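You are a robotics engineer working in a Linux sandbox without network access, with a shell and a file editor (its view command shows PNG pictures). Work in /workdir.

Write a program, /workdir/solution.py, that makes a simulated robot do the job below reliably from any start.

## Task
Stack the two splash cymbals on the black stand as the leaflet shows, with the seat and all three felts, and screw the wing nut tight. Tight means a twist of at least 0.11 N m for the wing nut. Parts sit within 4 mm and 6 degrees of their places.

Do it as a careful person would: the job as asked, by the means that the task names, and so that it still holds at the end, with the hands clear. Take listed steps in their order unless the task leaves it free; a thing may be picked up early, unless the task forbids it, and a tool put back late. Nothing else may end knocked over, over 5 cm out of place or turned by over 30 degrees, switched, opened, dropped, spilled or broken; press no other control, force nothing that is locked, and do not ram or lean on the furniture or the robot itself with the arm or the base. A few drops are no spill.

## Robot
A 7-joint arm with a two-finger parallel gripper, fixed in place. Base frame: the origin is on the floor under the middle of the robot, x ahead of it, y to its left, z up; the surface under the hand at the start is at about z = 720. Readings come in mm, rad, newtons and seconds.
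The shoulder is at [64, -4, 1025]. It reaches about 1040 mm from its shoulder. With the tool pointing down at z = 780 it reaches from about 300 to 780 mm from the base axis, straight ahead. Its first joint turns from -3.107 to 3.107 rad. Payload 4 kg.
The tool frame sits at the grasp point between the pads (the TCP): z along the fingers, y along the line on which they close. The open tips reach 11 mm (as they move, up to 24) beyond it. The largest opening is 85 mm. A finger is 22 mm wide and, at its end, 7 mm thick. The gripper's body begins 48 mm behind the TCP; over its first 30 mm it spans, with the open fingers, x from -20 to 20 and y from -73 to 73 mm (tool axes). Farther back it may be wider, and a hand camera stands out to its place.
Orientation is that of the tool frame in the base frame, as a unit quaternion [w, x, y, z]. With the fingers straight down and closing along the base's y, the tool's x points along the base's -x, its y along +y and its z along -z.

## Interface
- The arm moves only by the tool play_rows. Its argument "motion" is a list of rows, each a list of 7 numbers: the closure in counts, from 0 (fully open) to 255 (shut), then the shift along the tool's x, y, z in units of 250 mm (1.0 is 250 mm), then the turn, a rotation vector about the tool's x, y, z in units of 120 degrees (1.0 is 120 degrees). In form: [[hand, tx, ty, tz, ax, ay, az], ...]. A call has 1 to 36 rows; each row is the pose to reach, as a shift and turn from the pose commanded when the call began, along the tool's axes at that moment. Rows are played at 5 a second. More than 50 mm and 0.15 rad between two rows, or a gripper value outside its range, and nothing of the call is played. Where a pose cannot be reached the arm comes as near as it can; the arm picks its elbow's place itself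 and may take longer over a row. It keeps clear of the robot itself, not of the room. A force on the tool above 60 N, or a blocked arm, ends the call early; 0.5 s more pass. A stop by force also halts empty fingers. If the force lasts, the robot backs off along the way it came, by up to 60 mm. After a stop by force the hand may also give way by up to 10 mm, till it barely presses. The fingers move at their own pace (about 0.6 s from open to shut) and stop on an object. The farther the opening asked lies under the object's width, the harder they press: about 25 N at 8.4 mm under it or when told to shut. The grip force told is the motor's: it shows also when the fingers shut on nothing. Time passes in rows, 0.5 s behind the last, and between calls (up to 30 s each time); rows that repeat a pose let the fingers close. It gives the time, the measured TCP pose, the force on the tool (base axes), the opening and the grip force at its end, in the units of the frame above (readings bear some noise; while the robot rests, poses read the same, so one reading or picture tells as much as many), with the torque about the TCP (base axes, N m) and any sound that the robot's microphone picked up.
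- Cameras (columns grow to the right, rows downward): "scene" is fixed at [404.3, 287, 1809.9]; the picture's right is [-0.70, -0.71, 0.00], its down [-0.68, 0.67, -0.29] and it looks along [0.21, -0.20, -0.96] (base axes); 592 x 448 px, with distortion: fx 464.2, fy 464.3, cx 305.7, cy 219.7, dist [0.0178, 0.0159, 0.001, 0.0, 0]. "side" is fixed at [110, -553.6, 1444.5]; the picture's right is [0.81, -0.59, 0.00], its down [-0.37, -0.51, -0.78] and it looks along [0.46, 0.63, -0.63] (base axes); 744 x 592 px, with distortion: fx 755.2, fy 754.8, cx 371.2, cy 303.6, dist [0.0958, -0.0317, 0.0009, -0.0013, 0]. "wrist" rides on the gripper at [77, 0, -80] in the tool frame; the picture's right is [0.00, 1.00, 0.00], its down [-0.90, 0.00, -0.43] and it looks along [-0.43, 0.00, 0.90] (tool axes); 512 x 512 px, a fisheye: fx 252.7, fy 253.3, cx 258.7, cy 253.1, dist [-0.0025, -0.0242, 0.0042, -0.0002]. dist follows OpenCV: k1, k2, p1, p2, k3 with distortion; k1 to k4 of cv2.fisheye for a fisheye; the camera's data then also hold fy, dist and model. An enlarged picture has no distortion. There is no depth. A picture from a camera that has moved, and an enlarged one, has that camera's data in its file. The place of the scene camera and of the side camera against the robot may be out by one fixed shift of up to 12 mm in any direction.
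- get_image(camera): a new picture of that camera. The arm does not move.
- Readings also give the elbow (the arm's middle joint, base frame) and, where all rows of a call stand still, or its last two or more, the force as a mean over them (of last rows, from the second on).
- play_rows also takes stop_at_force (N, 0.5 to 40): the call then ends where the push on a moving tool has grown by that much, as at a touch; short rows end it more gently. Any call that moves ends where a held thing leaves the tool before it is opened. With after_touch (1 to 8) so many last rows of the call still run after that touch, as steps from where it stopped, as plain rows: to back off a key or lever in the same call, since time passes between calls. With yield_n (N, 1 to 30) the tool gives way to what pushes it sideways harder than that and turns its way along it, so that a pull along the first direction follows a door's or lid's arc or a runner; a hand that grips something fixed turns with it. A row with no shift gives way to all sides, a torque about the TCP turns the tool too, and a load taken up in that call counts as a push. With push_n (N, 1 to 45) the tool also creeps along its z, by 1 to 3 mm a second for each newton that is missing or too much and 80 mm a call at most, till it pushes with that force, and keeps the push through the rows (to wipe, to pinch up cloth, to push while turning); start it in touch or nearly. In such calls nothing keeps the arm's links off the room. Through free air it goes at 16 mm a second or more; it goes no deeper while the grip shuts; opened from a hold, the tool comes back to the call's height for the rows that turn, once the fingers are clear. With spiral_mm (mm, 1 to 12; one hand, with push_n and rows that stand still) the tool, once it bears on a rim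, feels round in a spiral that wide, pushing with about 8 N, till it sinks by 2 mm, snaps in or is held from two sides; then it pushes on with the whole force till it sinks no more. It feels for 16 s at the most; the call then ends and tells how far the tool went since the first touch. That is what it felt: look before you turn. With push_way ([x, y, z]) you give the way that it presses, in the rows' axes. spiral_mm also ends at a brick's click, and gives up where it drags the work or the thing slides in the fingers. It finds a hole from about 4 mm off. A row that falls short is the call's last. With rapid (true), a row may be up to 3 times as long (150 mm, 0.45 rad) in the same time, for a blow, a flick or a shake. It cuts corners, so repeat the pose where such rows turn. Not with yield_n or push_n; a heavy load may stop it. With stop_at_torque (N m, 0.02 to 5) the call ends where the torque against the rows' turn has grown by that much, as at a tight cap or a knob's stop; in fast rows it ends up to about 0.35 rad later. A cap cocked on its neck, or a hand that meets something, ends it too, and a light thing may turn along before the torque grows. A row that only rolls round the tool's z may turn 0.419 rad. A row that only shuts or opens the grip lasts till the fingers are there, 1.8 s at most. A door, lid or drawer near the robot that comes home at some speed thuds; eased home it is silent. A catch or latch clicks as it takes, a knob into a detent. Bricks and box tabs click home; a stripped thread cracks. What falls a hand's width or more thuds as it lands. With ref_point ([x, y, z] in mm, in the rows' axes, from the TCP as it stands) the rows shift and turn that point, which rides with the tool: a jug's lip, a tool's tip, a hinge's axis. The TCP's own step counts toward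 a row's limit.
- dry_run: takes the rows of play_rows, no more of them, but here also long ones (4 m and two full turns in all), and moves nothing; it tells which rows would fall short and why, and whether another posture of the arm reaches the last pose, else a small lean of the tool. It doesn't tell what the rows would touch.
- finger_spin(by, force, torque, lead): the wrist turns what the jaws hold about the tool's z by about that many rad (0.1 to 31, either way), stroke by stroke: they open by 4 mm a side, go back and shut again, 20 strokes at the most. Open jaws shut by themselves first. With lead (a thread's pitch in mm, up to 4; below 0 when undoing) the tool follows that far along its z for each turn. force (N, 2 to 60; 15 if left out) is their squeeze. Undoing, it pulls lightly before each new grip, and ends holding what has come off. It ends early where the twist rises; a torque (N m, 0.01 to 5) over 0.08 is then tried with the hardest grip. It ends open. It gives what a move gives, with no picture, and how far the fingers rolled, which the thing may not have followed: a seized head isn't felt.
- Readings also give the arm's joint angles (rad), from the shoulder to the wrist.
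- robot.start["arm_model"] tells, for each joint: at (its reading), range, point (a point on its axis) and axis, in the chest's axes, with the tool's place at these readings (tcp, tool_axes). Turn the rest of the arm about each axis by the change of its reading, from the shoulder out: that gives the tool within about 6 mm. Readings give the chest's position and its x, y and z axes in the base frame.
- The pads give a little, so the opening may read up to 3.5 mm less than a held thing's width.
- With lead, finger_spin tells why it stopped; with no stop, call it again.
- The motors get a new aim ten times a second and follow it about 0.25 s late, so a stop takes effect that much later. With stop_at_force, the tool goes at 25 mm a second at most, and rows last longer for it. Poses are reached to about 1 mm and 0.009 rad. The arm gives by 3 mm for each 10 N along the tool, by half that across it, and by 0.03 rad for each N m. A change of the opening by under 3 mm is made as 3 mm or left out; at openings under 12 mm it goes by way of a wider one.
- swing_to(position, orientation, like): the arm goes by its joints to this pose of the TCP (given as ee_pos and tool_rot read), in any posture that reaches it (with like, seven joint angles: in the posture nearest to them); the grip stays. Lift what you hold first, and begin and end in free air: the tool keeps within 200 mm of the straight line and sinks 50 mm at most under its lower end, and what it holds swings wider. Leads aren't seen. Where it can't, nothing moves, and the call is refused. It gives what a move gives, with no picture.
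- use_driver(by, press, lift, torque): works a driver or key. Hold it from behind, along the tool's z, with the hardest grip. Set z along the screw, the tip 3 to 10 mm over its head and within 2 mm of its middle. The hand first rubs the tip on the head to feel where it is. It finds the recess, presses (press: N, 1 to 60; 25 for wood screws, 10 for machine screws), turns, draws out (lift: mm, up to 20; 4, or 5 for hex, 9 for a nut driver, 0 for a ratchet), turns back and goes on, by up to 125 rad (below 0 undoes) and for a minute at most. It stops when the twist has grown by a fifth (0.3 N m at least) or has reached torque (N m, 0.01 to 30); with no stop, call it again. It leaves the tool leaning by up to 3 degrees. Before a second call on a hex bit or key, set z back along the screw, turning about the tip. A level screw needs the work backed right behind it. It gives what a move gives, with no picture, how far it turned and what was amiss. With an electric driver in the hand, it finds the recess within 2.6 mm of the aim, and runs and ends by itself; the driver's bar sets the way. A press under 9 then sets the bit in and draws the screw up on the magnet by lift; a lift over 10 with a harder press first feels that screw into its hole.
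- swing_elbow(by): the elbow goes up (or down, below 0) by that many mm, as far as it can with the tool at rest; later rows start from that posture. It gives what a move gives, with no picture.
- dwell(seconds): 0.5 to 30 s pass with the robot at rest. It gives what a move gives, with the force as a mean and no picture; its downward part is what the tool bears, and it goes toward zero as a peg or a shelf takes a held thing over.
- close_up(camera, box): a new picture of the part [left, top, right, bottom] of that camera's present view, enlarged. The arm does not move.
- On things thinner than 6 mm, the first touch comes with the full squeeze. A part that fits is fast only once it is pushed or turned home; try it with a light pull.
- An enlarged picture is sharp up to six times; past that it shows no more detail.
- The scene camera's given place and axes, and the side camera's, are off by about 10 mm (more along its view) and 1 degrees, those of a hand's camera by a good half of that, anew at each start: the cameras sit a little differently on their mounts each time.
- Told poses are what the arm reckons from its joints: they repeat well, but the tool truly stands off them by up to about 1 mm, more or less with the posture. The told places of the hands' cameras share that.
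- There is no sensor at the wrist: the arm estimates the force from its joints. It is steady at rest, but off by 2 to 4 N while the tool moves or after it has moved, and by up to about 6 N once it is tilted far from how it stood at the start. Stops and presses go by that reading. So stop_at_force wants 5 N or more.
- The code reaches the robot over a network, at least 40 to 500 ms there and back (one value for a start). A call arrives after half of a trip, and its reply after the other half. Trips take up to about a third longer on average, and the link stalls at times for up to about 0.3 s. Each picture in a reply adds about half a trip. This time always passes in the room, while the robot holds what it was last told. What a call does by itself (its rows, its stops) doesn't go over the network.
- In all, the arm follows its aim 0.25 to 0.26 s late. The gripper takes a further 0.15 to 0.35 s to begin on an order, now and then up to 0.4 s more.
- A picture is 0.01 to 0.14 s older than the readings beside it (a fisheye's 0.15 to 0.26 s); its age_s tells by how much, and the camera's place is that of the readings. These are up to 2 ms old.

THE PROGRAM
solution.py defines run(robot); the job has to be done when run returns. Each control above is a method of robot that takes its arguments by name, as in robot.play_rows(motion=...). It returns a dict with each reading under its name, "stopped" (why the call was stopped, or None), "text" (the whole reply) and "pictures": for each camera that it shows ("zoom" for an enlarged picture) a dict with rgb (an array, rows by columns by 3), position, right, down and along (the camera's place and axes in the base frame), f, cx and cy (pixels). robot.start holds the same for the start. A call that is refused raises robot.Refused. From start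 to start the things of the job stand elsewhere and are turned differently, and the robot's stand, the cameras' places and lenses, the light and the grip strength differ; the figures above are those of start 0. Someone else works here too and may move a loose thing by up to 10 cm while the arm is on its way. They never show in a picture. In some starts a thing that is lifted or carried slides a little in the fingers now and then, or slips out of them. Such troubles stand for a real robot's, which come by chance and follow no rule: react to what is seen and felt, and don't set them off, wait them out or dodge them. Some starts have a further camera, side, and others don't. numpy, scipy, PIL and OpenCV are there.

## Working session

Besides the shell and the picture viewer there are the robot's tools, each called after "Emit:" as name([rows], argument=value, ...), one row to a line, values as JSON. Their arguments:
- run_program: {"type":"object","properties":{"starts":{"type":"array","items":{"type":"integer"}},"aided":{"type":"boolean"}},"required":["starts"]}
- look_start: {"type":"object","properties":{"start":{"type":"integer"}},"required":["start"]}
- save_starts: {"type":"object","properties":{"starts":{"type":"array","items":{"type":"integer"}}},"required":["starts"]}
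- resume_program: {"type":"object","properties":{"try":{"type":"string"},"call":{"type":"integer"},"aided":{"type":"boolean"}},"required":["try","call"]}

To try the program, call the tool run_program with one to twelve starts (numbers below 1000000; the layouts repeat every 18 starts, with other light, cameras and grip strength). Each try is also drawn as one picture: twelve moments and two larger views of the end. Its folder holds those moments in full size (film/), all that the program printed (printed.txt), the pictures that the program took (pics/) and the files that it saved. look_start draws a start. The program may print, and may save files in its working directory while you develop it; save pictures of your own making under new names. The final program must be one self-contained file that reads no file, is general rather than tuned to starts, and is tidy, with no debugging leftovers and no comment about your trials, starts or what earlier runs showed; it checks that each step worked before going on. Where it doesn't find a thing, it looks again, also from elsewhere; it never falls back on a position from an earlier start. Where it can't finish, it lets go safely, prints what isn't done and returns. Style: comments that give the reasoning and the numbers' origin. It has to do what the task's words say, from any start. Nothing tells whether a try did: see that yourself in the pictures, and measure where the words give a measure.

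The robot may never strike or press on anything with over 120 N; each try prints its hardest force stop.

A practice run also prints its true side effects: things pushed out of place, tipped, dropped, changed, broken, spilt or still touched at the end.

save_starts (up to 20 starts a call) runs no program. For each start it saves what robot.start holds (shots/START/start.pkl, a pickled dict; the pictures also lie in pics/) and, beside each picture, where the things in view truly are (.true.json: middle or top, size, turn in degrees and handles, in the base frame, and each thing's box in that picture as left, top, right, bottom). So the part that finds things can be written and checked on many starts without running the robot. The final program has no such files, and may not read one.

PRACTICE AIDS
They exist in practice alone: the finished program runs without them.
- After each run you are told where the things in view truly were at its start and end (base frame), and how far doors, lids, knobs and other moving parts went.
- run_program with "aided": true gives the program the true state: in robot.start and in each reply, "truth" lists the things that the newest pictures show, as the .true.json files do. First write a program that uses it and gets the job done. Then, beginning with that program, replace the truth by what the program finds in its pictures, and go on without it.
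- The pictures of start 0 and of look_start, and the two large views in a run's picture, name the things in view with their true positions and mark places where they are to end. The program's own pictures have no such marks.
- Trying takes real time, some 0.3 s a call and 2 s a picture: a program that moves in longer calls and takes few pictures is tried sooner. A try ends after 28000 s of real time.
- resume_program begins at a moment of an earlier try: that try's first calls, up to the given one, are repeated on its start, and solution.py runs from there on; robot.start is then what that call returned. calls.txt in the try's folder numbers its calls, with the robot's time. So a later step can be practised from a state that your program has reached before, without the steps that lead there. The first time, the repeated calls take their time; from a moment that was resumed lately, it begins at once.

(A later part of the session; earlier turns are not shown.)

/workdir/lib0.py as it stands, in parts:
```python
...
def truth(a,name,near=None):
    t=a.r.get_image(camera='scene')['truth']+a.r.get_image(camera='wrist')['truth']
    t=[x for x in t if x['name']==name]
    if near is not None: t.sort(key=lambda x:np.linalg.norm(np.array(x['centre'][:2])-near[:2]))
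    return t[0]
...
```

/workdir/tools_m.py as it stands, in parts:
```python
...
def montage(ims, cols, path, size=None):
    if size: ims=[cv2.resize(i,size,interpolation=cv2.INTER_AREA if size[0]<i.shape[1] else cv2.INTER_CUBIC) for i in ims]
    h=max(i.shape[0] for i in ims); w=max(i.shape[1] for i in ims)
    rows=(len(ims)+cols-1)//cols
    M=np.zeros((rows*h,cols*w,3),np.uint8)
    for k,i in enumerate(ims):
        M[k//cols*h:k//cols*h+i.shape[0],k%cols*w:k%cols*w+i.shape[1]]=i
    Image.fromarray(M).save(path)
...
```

```bash
cd /workdir && cat exp1.py && cat tools_m.py && ls runs/013_start20 runs/013_start20/pics
```

```text
S=np.array([690.3,80.])
st=pickle.load(open('/workdir/shots/0/start.pkl','rb'))
def zs(a,n,X=[690,80,850],h=64):
    u,v=project(st['pictures']['side'],X); a.pic('side',n,[u-h*1.25,v-h,u+h*1.25,v+h])
def zw(a,n,X,h):
    u,v=project(wristcam(st['pictures']['wrist'],st,a.p,a.R),X); a.pic('wrist',n,[max(0,u-h),max(0,v-h),min(512,u+h),min(512,v+h)])
def go(a,xy,z,R=tool(0),**k): return a.move([xy[0],xy[1],z],R,**k)
def down(a,k,p):
    q=k.ik(np.array(p,float),tool(0),[np.arctan2(p[1],p[0]-60),0.5,0,1.4,0,1.3,1.57+np.arctan2(p[1],p[0]-60)])
    a.take(a.r.swing_to(position=list(p),orientation=R2quat(tool(0)),like=q.tolist())); a.show('down'); print(a.last['joint angles'])
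def felt(a,f,z,tag):
    go(a,f,930,g=counts(60)); go(a,f,780); go(a,f,760)
    f=np.array(truth(a,'cymbal felt',np.array(f))['centre'][:2]); go(a,a.p,780); go(a,f,780)
    go(a,f,745,step=10); a.grip(counts(27),5); a.show('felt grip'); zw(a,tag+'hand',a.p-[0,0,15],75)
    go(a,f,920); go(a,S,905,step=20); zw(a,tag+'over',a.p-[0,0,25],75); go(a,S,z,step=5,stop_at_force=6); a.show('felt in')
    a.grip(counts(50),5); go(a,a.p,930); tell(a,'felt','stand'); zw(a,tag+'done',[690,80,850],60)
def pinch_pose(r,drop,alpha,psi,flip,inset=21):
    R=side_tool(psi,alpha-7.3,flip); u=Rz(psi)@[1,0,0]
    Rc=Rz(psi)@Ry(alpha)
    rim=Rc@np.array([-r,0,-drop])
    tcp=rim-(24-inset)*R[:,2]
    return R,tcp,Rc
def cymbal(a,k,C,r,drop,alpha,psi,flip,psi2,zend,tag):
    R,off,Rc=pinch_pose(r,drop,alpha,psi,flip); u=Rz(psi)@[1,0,0]
    hole=np.array([C[0],C[1],790.])+16*u+Rc@[-16,0,0]
    p=hole+off
    w=2*(p[2]-(790-drop)+6); print('open',w,p)
    pre=p-45*R[:,2]; hi=pre+[0,0,150]
    wr=hi-310*R[:,2]
    q=k.ik(hi,R,[np.arctan2(wr[1],wr[0]-60),0.6,0,2.2,0,-1,flip*1.5]); print(q)
    a.take(a.r.swing_to(position=hi.tolist(),orientation=R2quat(R),like=q.tolist())); a.show('hi')
    a.move(pre,R,g=counts(w)); a.show('pre'); print(a.last['joint angles'])
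    a.move(p,R,step=8,stop_at_force=8); a.show('at')
    g0=a.g
    a.g=255; a.take(a.r.play_rows(motion=[a.row(p,R,g) for g in list(np.linspace(g0,255,8))+[255]*3])); a.show('shut'); tell(a,'splash','rest')
    a.move(p+[0,0,30],R,step=6); a.show('lift'); tell(a,'splash','rest')
    a.move(p+[0,0,140],R,step=20); a.pic('wrist',tag+'_held',[156,50,356,350])
    R2,off2,_=pinch_pose(r,drop,alpha,psi2,flip)
    T=np.array([S[0],S[1],920.])+off2
    a.move(T,R2,step=25); a.show('over'); print(a.last['joint angles']); tell(a,'splash')
    a.move(T-[0,0,40],R2,step=8); a.pic('wrist',tag+'_over',[156,100,356,300])
    a.move(T+[0,0,zend-920],R2,step=4,stop_at_force=6); a.show('on');tell(a,'splash'); zs(a,tag+'on')
    a.grip(counts(12),4); a.show('open'); tell(a,'splash'); zs(a,tag+'open')
    a.move(a.p-40*R2[:,2],R2,step=5); a.show('back'); tell(a,'splash','stand'); zs(a,tag+'back')
    a.move(a.p+[0,0,130],R2)
import pickle, json, numpy as np, cv2
from PIL import Image
def montage(ims, cols, path, size=None):
    if size: ims=[cv2.resize(i,size,interpolation=cv2.INTER_AREA if size[0]<i.shape[1] else cv2.INTER_CUBIC) for i in ims]
    h=max(i.shape[0] for i in ims); w=max(i.shape[1] for i in ims)
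    rows=(len(ims)+cols-1)//cols
    M=np.zeros((rows*h,cols*w,3),np.uint8)
    for k,i in enumerate(ims):
        M[k//cols*h:k//cols*h+i.shape[0],k%cols*w:k%cols*w+i.shape[1]]=i
    Image.fromarray(M).save(path)
def show(run,names,cols=4,size=(440,440),out='tmp/a.png'):
    def L(n):
        i=np.array(Image.open(f'runs/{run}/{n}.png'))[...,:3]; h,w=i.shape[:2]; m=min(h,w)
        return i[(h-m)//2:(h-m)//2+m,(w-m)//2:(w-m)//2+m]
    montage([L(n) for n in names],cols,out,size)
runs/013_start20:
calls.txt
film
film.png
pics
printed.txt
solution.py
truth.pkl

runs/013_start20/pics:
000_scene.json
000_scene.png
000_side.json
000_side.png
000_wrist.json
000_wrist.png
003_scene.json
003_scene.png
004_wrist.json
004_wrist.png
005_zoom.json
005_zoom.png
006_zoom.json
006_zoom.png
007_zoom.json
007_zoom.png
008_zoom.json
008_zoom.png
009_zoom.json
009_zoom.png
010_zoom.json
010_zoom.png
013_wrist.json
013_wrist.png
015_wrist.json
015_wrist.png
018_wrist.json
018_wrist.png
020_wrist.json
020_wrist.png
021_scene.json
021_scene.png
```

```bash
cd /workdir && cat runs/013_start20/printed.txt | head -40; cat runs/013_start20/pics/004_wrist.json; echo; cat runs/013_start20/pics/009_zoom.json; python3 -c "
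from tools_m import *
L=lambda s,n: np.array(Image.open(f'runs/013_start{s}/pics/{n}.png'))[...,:3]
montage([L(20,n) for n in ['003_scene','004_wrist','009_zoom','010_zoom','013_wrist','015_wrist']],3,'tmp/a.png')
import pickle
for t in pickle.load(open('runs/013_start20/truth.pkl','rb')): print(t['name'],t['centre'],t.get('yaw'),t.get('size'))
"
```

```text
[ 0.   -0.22  0.    2.1   0.    0.83  0.  ]
 t 8.2 p [400.0, 0.1, 1059.8] F [1.4, 0.5, -0.2] T [-0.05, 0.12, 0.03] w 85.0 0.1 stop None
[-0.03, -0.215, -0.023, 2.094, -0.005, 0.827, 0.01]
 t 16.4 p [540.6, -59.7, 930.1] F [1.2, -0.5, 0.7] T [-0.01, 0.15, 0.05] w 85.0 0.1 stop None
[-0.072, 0.518, 0.087, 1.552, -0.051, 1.075, 1.744] [-0.12  0.52  0.    1.56  0.    1.07  1.7 ]
 t 20.4 p [539.8, -59.3, 930.2] F [1.1, 0.6, 2.8] T [0.11, 0.24, 0.06] w 85.0 0.1 stop None
[0.18, 0.543, 0.48, 1.564, -0.272, 1.105, 0.367] [-0.12  0.52  0.    1.56  0.    1.07  0.12]
 t 24.4 p [539.6, -60.0, 930.5] F [1.0, -0.1, 1.3] T [0.13, 0.13, 0.28] w 85.0 0.0 stop None
[0.407, 0.625, 0.874, 1.581, -0.51, 1.175, -0.995] [-0.12  0.52  0.    1.56  0.    1.07 -1.45]
 t 26.9 p [540.4, 60.4, 929.8] F [2.0, -0.4, -0.2] T [0.17, 0.26, 0.17] w 85.0 0.0 stop None
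[0.663, 0.63, 0.887, 1.58, -0.517, 1.176, -1.239] [ 0.12  0.52  0.    1.56  0.    1.07 -1.7 ]
{"position": [435.7, -0.4, 1165.0], "right": [-0.0006, -1.0, 0.004], "down": [-1.0, 0.0006, 0.0091], "along": [-0.0091, -0.004, -1.0], "f": 252.7, "cx": 258.7, "cy": 253.1, "fy": 253.3, "dist": [-0.0025, -0.0242, 0.0042, -0.0002], "model": "fisheye", "age_s": 0.193}
{"position": [435.7, -0.4, 1165.0], "right": [-0.0006, -1.0, 0.004], "down": [-1.0, 0.0006, 0.0091], "along": [-0.0091, -0.004, -1.0], "f": 217.0, "cx": 465.3, "cy": 465.3, "age_s": 0.195}cymbal stand [599.0, -30.0, 795.0] 130.0 [140.0, 140.0, 151.0]
cymbal seat [450.0, 62.0, 743.0] 169.0 [40.0, 40.0, 46.0]
cymbal felt [468.0, -171.0, 726.0] 17.0 [38.0, 38.0, 13.0]
large splash cymbal [586.0, 341.0, 780.0] -67.0 [200.0, 200.0, 23.0]
cymbal felt [595.0, -181.0, 726.0] 98.0 [38.0, 38.0, 13.0]
small splash cymbal [628.0, -275.0, 781.0] -90.0 [152.0, 152.0, 20.0]
cymbal felt [629.0, 200.0, 726.0] -172.0 [38.0, 38.0, 13.0]
wing nut [444.0, -98.0, 732.0] -23.0 [51.0, 22.0, 25.0]
cymbal rest [586.0, 341.0, 760.0] -67.0 [100.0, 100.0, 80.0]
cymbal rest [628.0, -275.0, 760.0] -90.0 [100.0, 100.0, 80.0]
```

View /workdir/tmp/a.png

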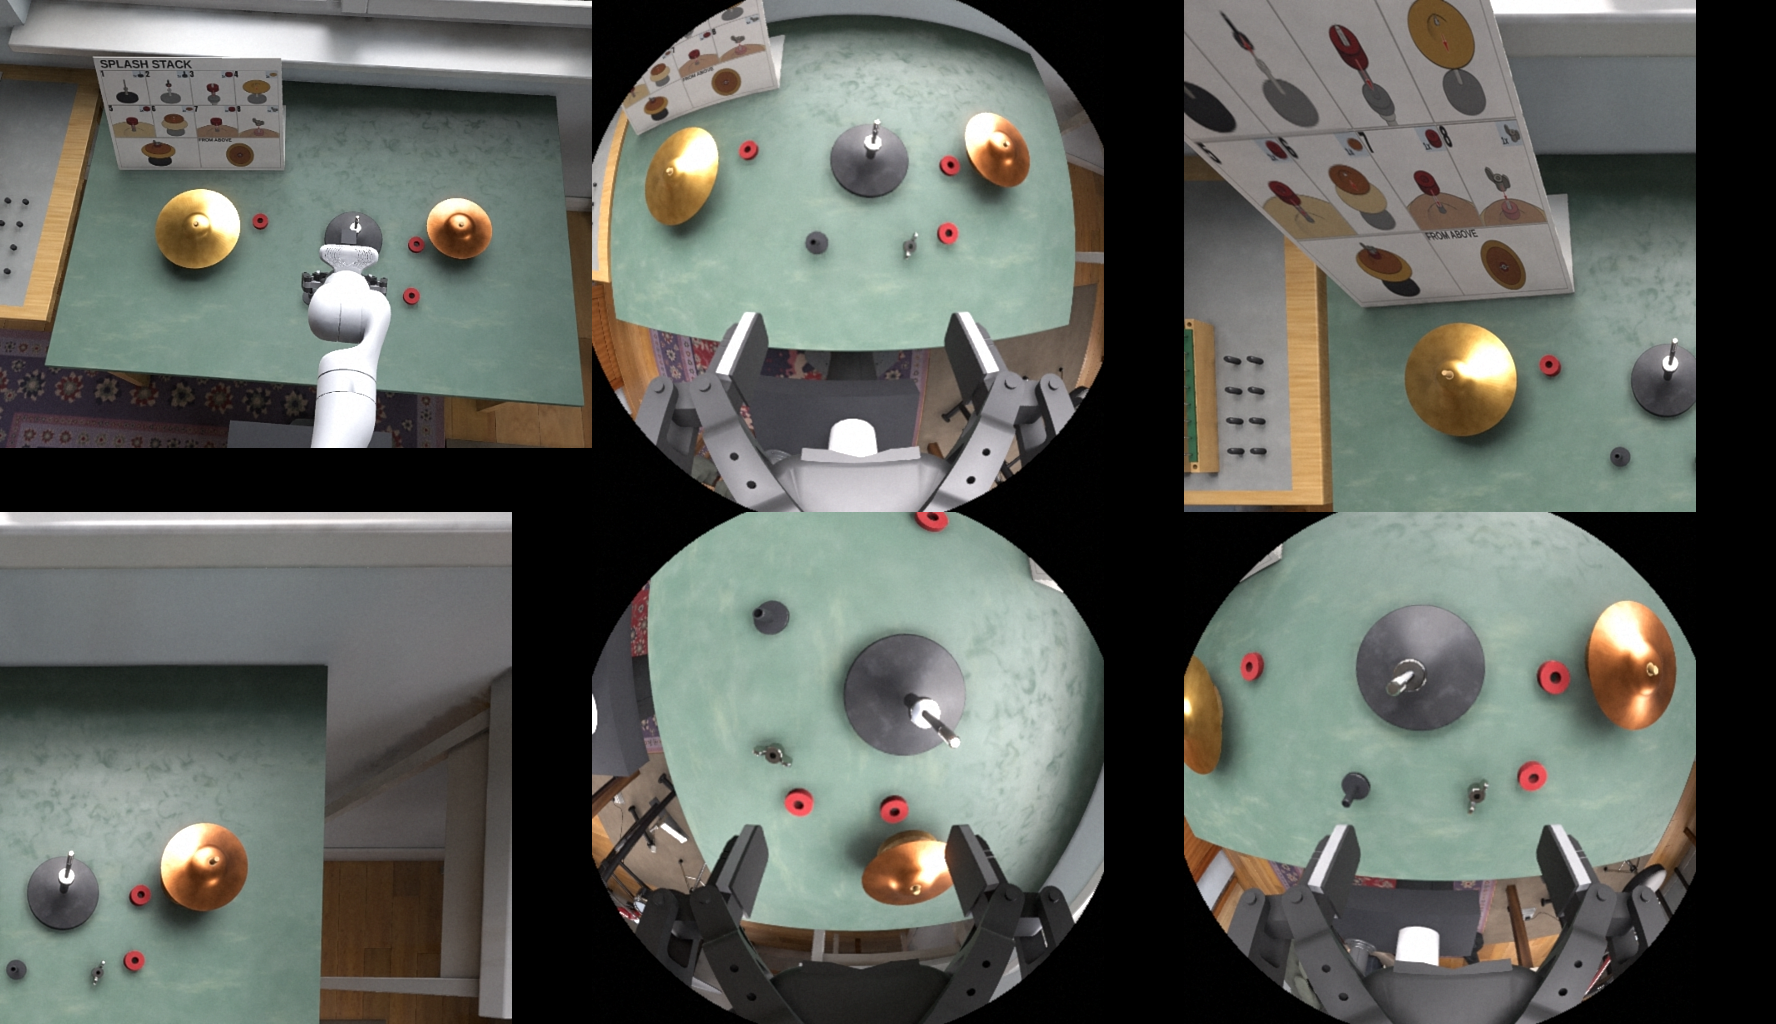

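```bash
cd /workdir && python3 -c "
from tools_m import *
L=lambda s,n: np.array(Image.open(f'runs/013_start{s}/pics/{n}.png'))[...,:3]
montage([L(s,'004_wrist')[:380] for s in [21,22,23,25,26,29,30,31,32,34,35,20]],4,'tmp/a.png')
"
```

```text
(no output)
```

View /workdir/tmp/a.png

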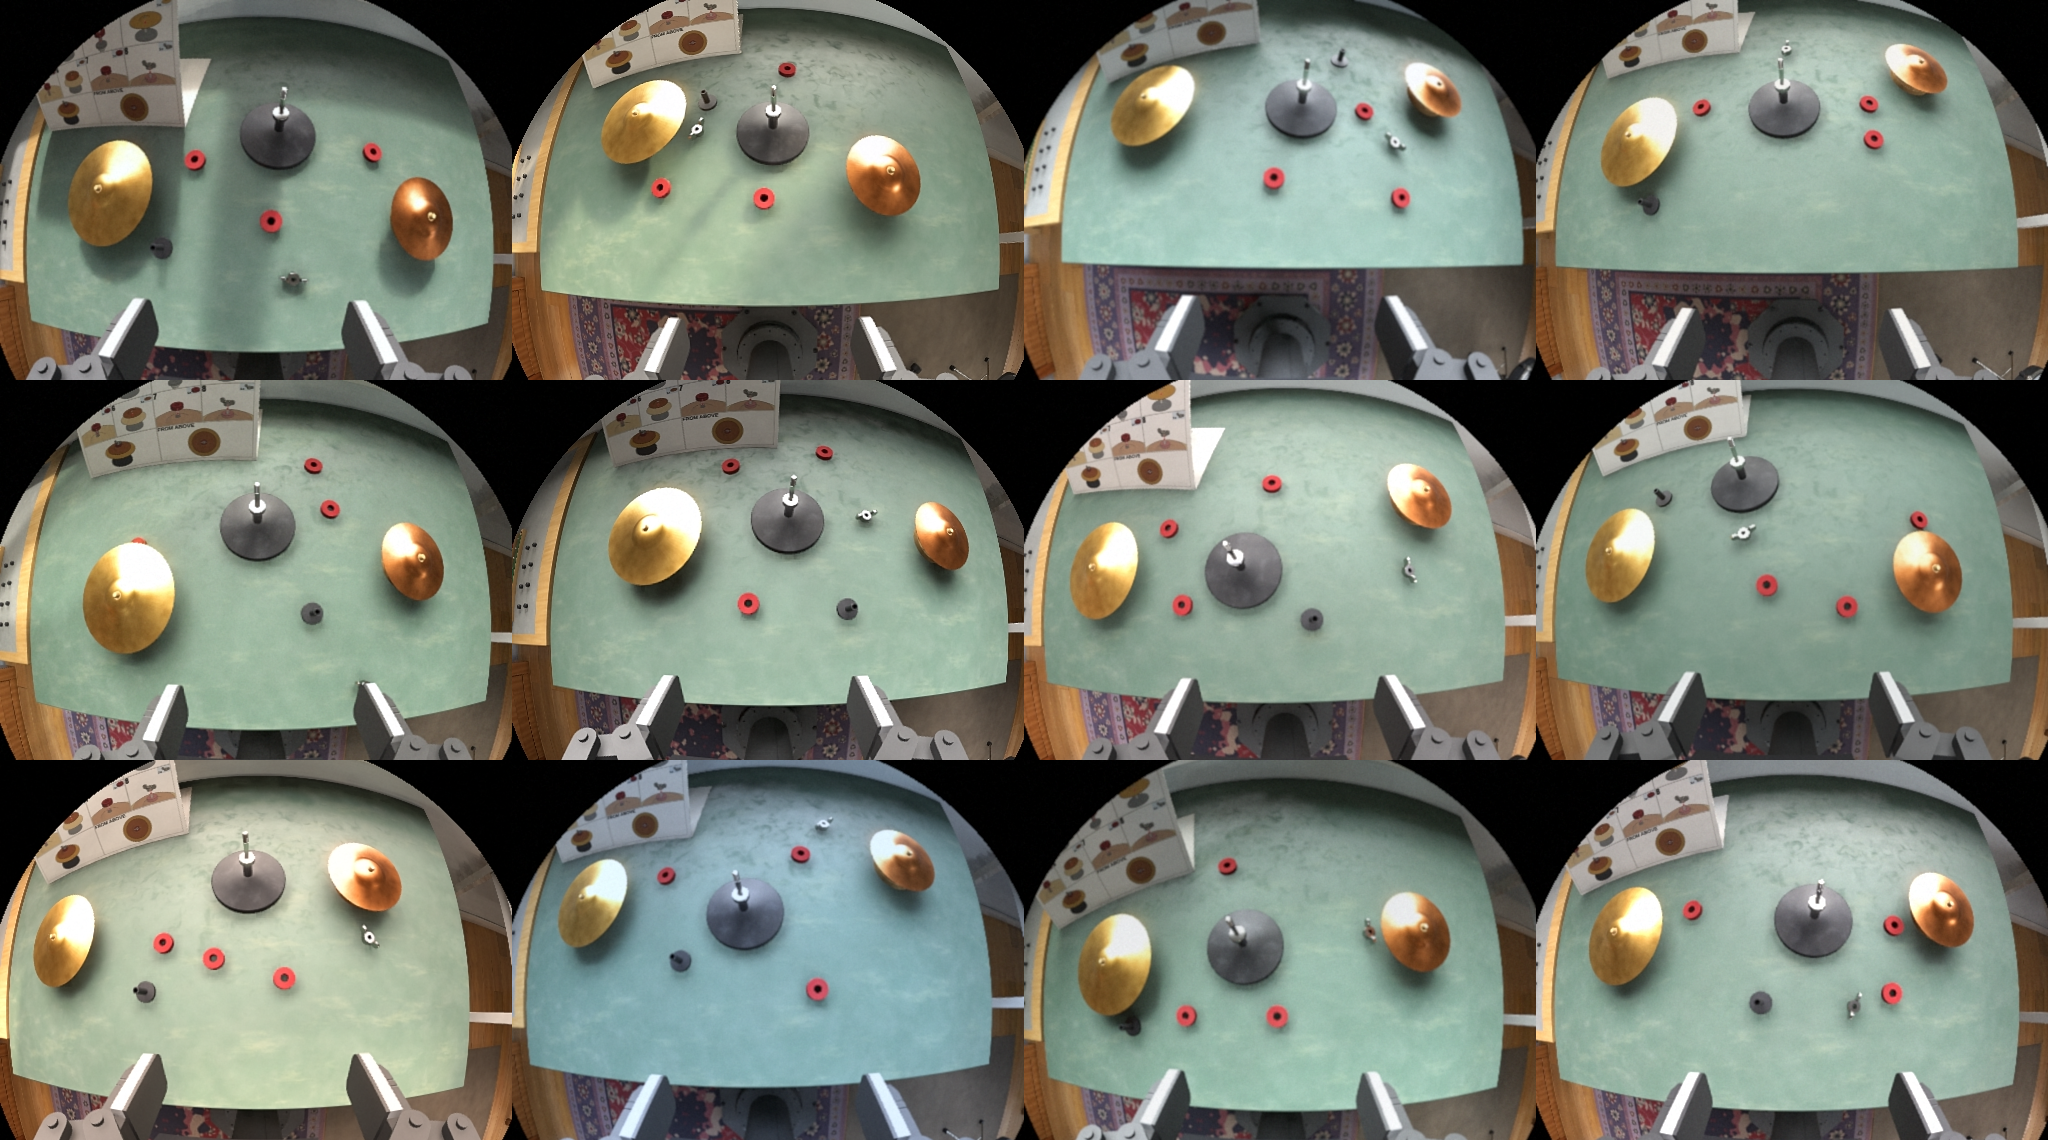

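```bash
cd /workdir && for r in 003 005 006 007 008; do echo $r $(cd runs/${r}_start0; ls *.png | tr '\n' ' '); done; python3 -c "
import pickle,numpy as np
for s in range(18):
    d=pickle.load(open(f'shots/{s}/start.pkl','rb')); w=d['pictures']['wrist']; c=d['pictures']['scene']
    print(s,d['chest position'],d['ee_pos'],d['tool_rot'],np.round(c['position']),round(c['f']),c['rgb'].shape[:2],round(w['f']),w['rgb'].shape[:2],w.get('model'),'side' in d['pictures'])
print(d['arm_model']['range'])
"
```

```text
003 film.png s_scene.png s_side.png w_large.png w_small.png w_stand.png z_large.png z_large_bell.png z_nut.png z_seat.png z_small.png z_small_bell.png z_stand.png
005 felt_hand.png felt_over.png felt_side.png felt_top.png film.png nut_obl.png nut_top.png seat_hand.png seat_obl.png seat_over.png seat_side.png seat_side2.png seat_top.png small_top.png stand_felt.png stand_obl.png stand_seat.png stand_top.png stand_w.png
006 L_at.png L_held.png L_over.png L_pre.png L_sc.png L_sd.png L_shut.png film.png
007 back.png film.png open.png sleeve.png slid.png tip.png w_sleeve.png w_tip.png
008 f2done.png f2hand.png f2over.png f3done.png f3hand.png f3over.png film.png nuthand.png nutover.png s_held.png s_over.png sback.png son.png sopen.png
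0 [0.2, -0.1, 1024.8] [336.2, 313.0, 1068.0] [0.0, 0.0, 1.0, 0.0] [ 404.  287. 1810.] 464 (448, 592) 253 (512, 512) fisheye True
1 [-0.0, -0.1, 1024.8] [365.9, -278.9, 1037.9] [0.0, 0.0, 1.0, 0.0] [ 442.   -8. 1829.] 383 (448, 592) 253 (512, 512) fisheye True
2 [0.1, 0.0, 1025.1] [543.8, 8.8, 1010.5] [0.001, 0.001, 1.0, 0.0] [ 805.   75. 2160.] 614 (448, 592) 253 (512, 512) fisheye True
3 [-0.0, -0.0, 1024.9] [504.3, 202.4, 972.2] [0.0, 0.001, 1.0, 0.0] [ 798. -169. 1780.] 534 (448, 592) 253 (512, 512) fisheye True
4 [0.0, 0.0, 1024.8] [486.6, -242.5, 1025.1] [0.0, 0.0, 1.0, 0.0] [ 428.  262. 1778.] 518 (448, 592) 253 (512, 512) fisheye True
5 [-0.0, -0.0, 1024.8] [442.9, -123.1, 1061.0] [0.0, 0.0, 1.0, 0.0] [ 234. -153. 2144.] 614 (448, 592) 253 (512, 512) fisheye True
6 [0.1, -0.0, 1024.9] [463.0, 190.6, 1036.3] [0.0, 0.0, 1.0, 0.0] [ 362.   21. 1833.] 495 (448, 592) 253 (512, 512) fisheye True
7 [-0.1, 0.1, 1024.9] [539.1, 67.9, 1010.7] [0.0, 0.0, 1.0, 0.0] [ 437.  137. 1810.] 558 (448, 592) 253 (512, 512) fisheye True
8 [0.1, 0.0, 1024.9] [511.3, -49.0, 1065.6] [0.0, 0.0, 1.0, 0.0] [ 771.  -69. 1767.] 558 (448, 592) 253 (512, 512) fisheye True
9 [0.1, -0.0, 1024.9] [454.4, -69.2, 1069.5] [0.0, 0.0, 1.0, 0.0] [ 254.  327. 1696.] 562 (448, 592) 253 (512, 512) fisheye True
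10 [0.1, 0.1, 1024.7] [522.7, -149.0, 1001.7] [0.0, 0.0, 1.0, 0.0] [ 601.  254. 1809.] 423 (448, 592) 253 (512, 512) fisheye True
11 [0.2, 0.0, 1024.9] [407.7, 358.5, 983.2] [0.001, -0.001, 1.0, 0.0] [ 383.   36. 1822.] 463 (448, 592) 253 (512, 512) fisheye True
12 [0.2, 0.0, 1024.8] [509.4, 188.8, 1003.8] [-0.001, 0.0, 1.0, -0.001] [ 467. -160. 1849.] 404 (448, 592) 253 (512, 512) fisheye True
13 [0.0, 0.1, 1024.9] [473.6, 204.3, 996.1] [0.001, 0.0, 1.0, 0.001] [ 354. -166. 1802.] 417 (448, 592) 253 (512, 512) fisheye True
14 [0.3, 0.1, 1024.8] [503.5, -206.4, 990.4] [0.001, 0.001, 1.0, 0.0] [ 348.  444. 1733.] 512 (448, 592) 253 (512, 512) fisheye True
15 [0.2, 0.1, 1024.9] [518.9, 160.8, 964.8] [0.0, 0.0, 1.0, -0.001] [ 368.  -49. 1810.] 540 (448, 592) 253 (512, 512) fisheye True
16 [-0.1, -0.1, 1025.0] [458.6, -42.4, 1070.3] [0.001, 0.0, 1.0, 0.0] [ 326.  123. 1861.] 493 (448, 592) 253 (512, 512) fisheye True
17 [0.0, 0.1, 1024.6] [474.7, 264.6, 1029.0] [-0.001, -0.001, 1.0, 0.0] [ 318. -217. 2121.] 593 (448, 592) 253 (512, 512) fisheye True
[[-3.05433, 3.05433], [-2.19911, 2.19911], [-3.05433, 3.05433], [0.03491, 2.53073], [-3.05433, 3.05433], [-2.04204, 2.04204], [-3.05433, 3.05433]]
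```

```bash
cd /workdir && python3 -c "
from tools_m import *
def L(r,n):
    i=np.array(Image.open(f'runs/{r}_start0/{n}.png'))[...,:3]; h,w=i.shape[:2]; m=min(h,w)
    return i[(h-m)//2:(h-m)//2+m,(w-m)//2:(w-m)//2+m]
montage([L('005',n) for n in 'felt_top felt_hand felt_over nut_top nut_obl seat_top seat_hand seat_over stand_top stand_obl stand_seat stand_felt'.split()]+[L('008',n) for n in 'f2done f3done nuthand nutover s_held s_over'.split()]+[L('006','L_held'),L('006','L_over')],5,'tmp/a.png',(380,380))
"
```

```text
(no output)
```

View /workdir/tmp/a.png

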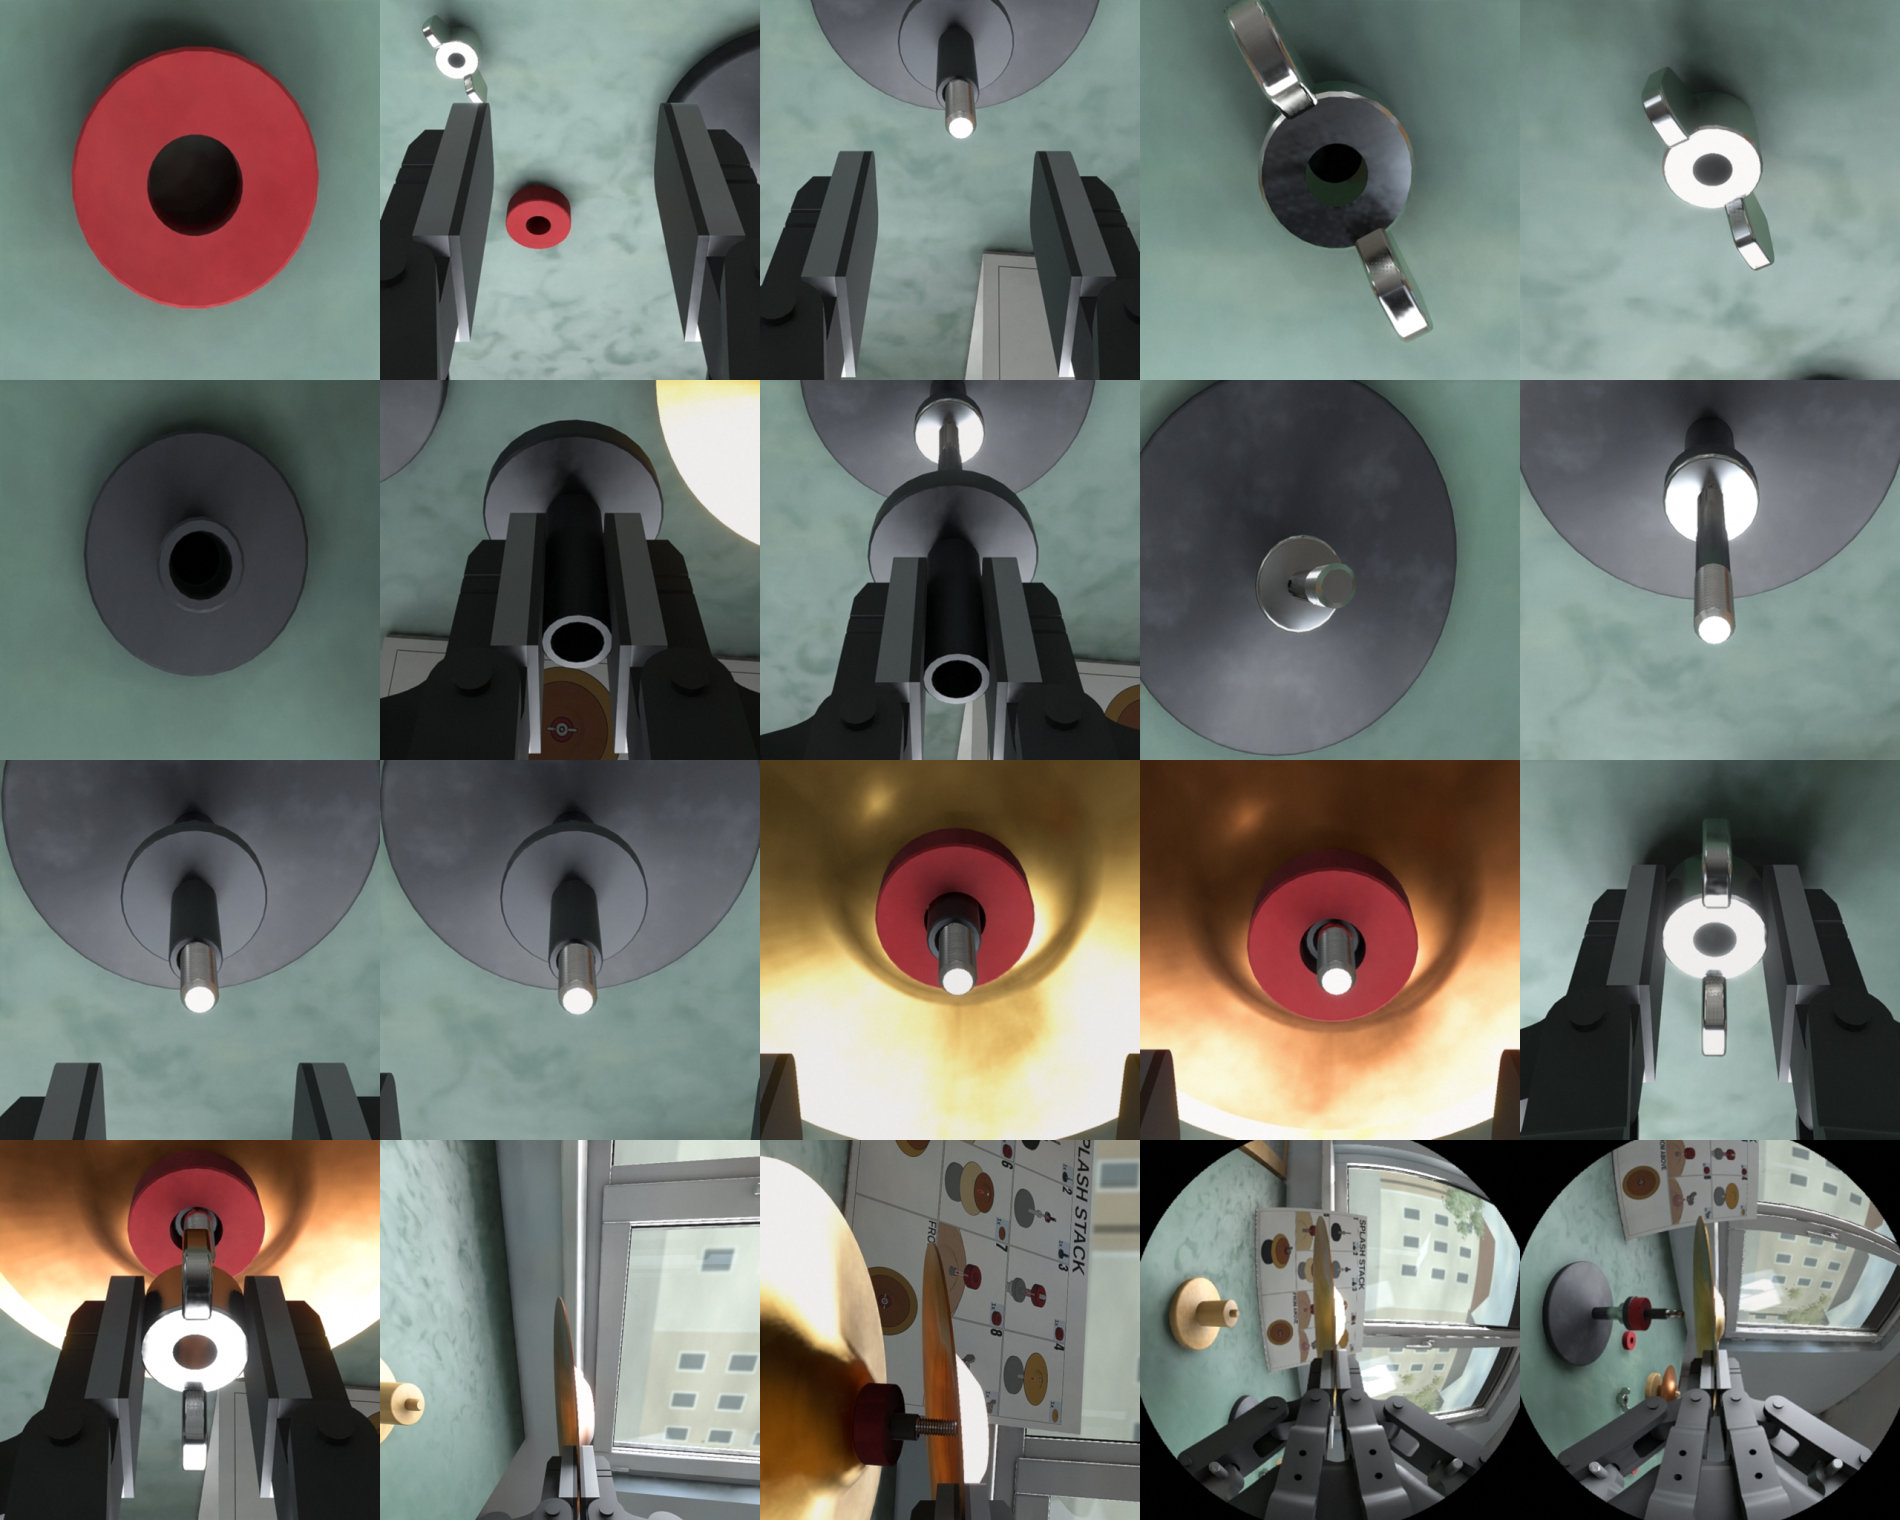

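```bash
mkdir -p /workdir/src && cd /workdir && cat > src/a_head.py <<'EOF'
"""Stack two splash cymbals on their stand and tighten the wing nut.

The leaflet's order is: seat (disc down), felt, large cymbal (bell up), felt,
small cymbal (bell up), felt, wing nut.  Every part is a body of revolution, so
one routine finds them all: it fits their circular edges in the pictures.

Lengths are in mm and angles in degrees, unless a name says otherwise.
"""
import cv2
import numpy as np
from scipy.optimize import least_squares
from scipy.spatial.transform import Rotation

UP = np.array([0.0, 0.0, 1.0])
TABLE = 720.0                # height of the table top, from the task's text


def rot(axis, degrees):
    return Rotation.from_euler(axis, degrees, degrees=True).as_matrix()


def rotvec(vector):
    return Rotation.from_rotvec(vector).as_matrix()


def angle_between(a, b):
    """Angle in degrees from one orientation to another."""
    return np.degrees(Rotation.from_matrix(a.T @ b).magnitude())


def unit(vector):
    return vector / np.linalg.norm(vector, axis=-1, keepdims=True)


def at(place, z):
    return np.array([place[0], place[1], z], float)


def gap(a, b):
    """Distance between two places, seen from above."""
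    return float(np.hypot(a[0] - b[0], a[1] - b[1]))


def heading(degrees):
    return rot("z", degrees)[:, 0]


def bearing(vector):
    return float(np.degrees(np.arctan2(vector[1], vector[0])))

EOF
cat > src/b_view.py <<'EOF'

# ---------------------------------------------------------------- pictures

class View:
    """A picture with its lens and the pose of its camera."""

    def __init__(self, picture, mount=np.zeros(6)):
        self.picture = picture
        self.rgb = np.asarray(picture["rgb"])[..., :3]
        told = np.column_stack([picture[k] for k in ("right", "down", "along")])
        # mount: the camera's shift and turn (rad) from where it is told to be.
        self.position = np.asarray(picture["position"], float) + told @ mount[:3]
        self.axes = told @ rotvec(mount[3:])

    def project(self, points):
        """Pixels of points of the base frame."""
        lens = self.picture
        x, y, z = np.moveaxis((np.asarray(points, float) - self.position) @ self.axes, -1, 0)
        if lens.get("model") == "fisheye":
            r = np.maximum(np.hypot(x, y), 1e-9)
            t = np.minimum(np.arctan2(r, z), 1.5)
            scale = t * np.polyval([*lens["dist"][::-1], 1], t * t) / r
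            a, b = x * scale, y * scale
        else:
            a, b = x / np.maximum(z, 1e-3), y / np.maximum(z, 1e-3)
            if lens.get("dist") is not None:
                k1, k2, p1, p2, k3 = lens["dist"]
                q = np.minimum(a * a + b * b, 2.0)
                scale = np.polyval([k3, k2, k1, 1], q)
                a, b = (a * scale + 2 * p1 * a * b + p2 * (q + 2 * a * a),
                        b * scale + 2 * p2 * a * b + p1 * (q + 2 * b * b))
        return np.stack([lens["f"] * a + lens["cx"],
                         (lens.get("fy") or lens["f"]) * b + lens["cy"]], -1)

    def holds(self, pixels, margin=2):
        """Which pixels lie in the picture; a fisheye's corners are black."""
        height, width = self.rgb.shape[:2]
        inside = ((pixels >= margin) & (pixels <= (width - 1 - margin, height - 1 - margin))).all(-1)
        if self.picture.get("model") == "fisheye":
            centre = (self.picture["cx"], self.picture["cy"])
            inside &= np.linalg.norm(pixels - centre, axis=-1) < 0.5 * width - margin
        return inside

    def plan(self, points):
        """The colours at a grid of points, and which of them are in view."""
        pixels = self.project(points)
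        return sample(self.rgb.astype(np.float32), pixels), self.holds(pixels)


def sample(image, pixels):
    """Interpolated values of an image at an array (rows, columns, 2) of pixels."""
    return cv2.remap(image, pixels.astype(np.float32), None, cv2.INTER_LINEAR,
                     borderMode=cv2.BORDER_REPLICATE)


def grid(centre, half, step):
    """A level grid of points; rows run along x and columns along y."""
    dx, dy = (np.arange(-h, h + step / 2, step) for h in np.broadcast_to(half, 2))
    x, y = np.meshgrid(centre[0] + dx, centre[1] + dy, indexing="ij")
    return np.stack([x, y, np.full_like(x, centre[2])], -1)


def blur(image, sigma):
    return cv2.GaussianBlur(image, (0, 0), sigma)


def disc(radius):
    size = 2 * int(round(radius)) + 1
    return cv2.getStructuringElement(cv2.MORPH_ELLIPSE, (size, size))

EOF
cat > devlib.py <<'EOF'
import json, pickle, glob, numpy as np, cv2, sys, time
from PIL import Image
from tools_m import montage
np.set_printoptions(precision=2, suppress=True, linewidth=170)
def load(path):
    d=json.load(open(path+'.json')); d['rgb']=np.array(Image.open(path+'.png'))[...,:3]
    for k in ('position','right','down','along'): d[k]=np.array(d[k])
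    return d
def build(*names):
    g={}
    files=sorted(glob.glob('/workdir/src/*.py'))
    exec(compile(''.join(open(f).read() for f in files),'main','exec'),g); return g
S13=[20,21,22,23,25,26,29,30,31,32,34,35]
def wrists(s): return [load(f[:-4]) for f in sorted(glob.glob(f'/workdir/runs/013_start{s}/pics/*_wrist.png'))]
def truth13(s): return pickle.load(open(f'/workdir/runs/013_start{s}/truth.pkl','rb'))
EOF
cat > t1.py <<'EOF'
from devlib import *
globals().update(build())
ims=[]
for s in (23,34):
  for p in wrists(s)[1:5]:
    v=View(p); G=grid([580,0,720],(300,330),1.5); im,ok=v.plan(G)
    g=np.log(im.sum(-1)+30); h=blur(g,1.2)-blur(g,6)
    ims.append(np.repeat(np.clip(128+h*3000,0,255).astype(np.uint8)[...,None],3,-1)*ok[...,None].astype(np.uint8))
montage(ims,4,'tmp/a.png')
EOF
python3 t1.py
```

```text
(no output)
```

View /workdir/tmp/a.png

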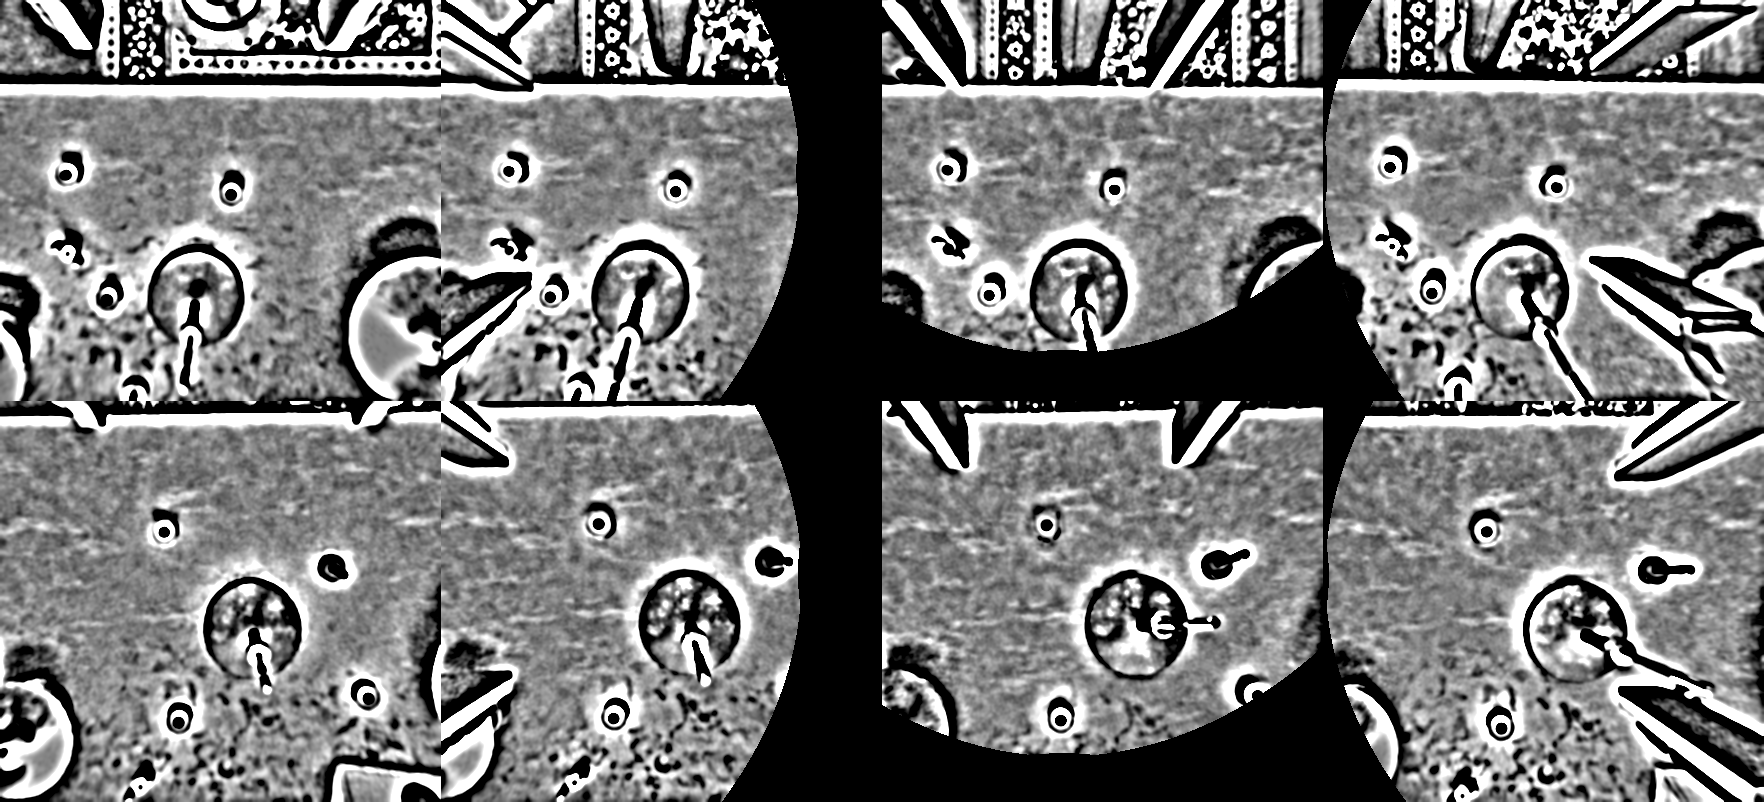

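```bash
cd /workdir && cat > t1.py <<'EOF'
from devlib import *
globals().update(build())
ims=[]
for s in (21,22,23,25,31,32,34,35):
    p=wrists(s)[1]
    v=View(p); G=grid([640,0,720],(400,520),2.5); im,ok=v.plan(G)
    l=np.log(blur(im,1)+12); gr=l[...,1]-l[...,0]; gb=l[...,1]-l[...,2]
    c=(slice(90,200),slice(110,310)); m=np.median(gr[c]); print(s,m,np.median(gb[c]),np.median(im[c],axis=(0,1)))
    a=np.clip(160+(gr-m)*500,0,255).astype(np.uint8)
    ims.append(cv2.applyColorMap(a,cv2.COLORMAP_TURBO)[::-1,::-1,::-1]); ims.append(im.astype(np.uint8)[::-1,::-1])
montage(ims,4,'tmp/a.png')
EOF
python3 t1.py
```

```text
21 0.124173164 0.10351801 [124.05 129.45 114.46]
22 0.08118105 0.14788675 [153.75 163.21 140.97]
23 0.15036297 0.04014063 [169.36 200.16 190.86]
25 0.13423395 0.07747626 [154.5  179.06 164.25]
31 0.1332879 0.0801909 [143.15 164.94 150.96]
32 0.034410715 0.12642336 [195.19 203.24 176.69]
34 0.2221291 -0.044508696 [135.97 173.28 181.57]
35 0.14378572 0.07374215 [141.49 164.31 152.66]
```

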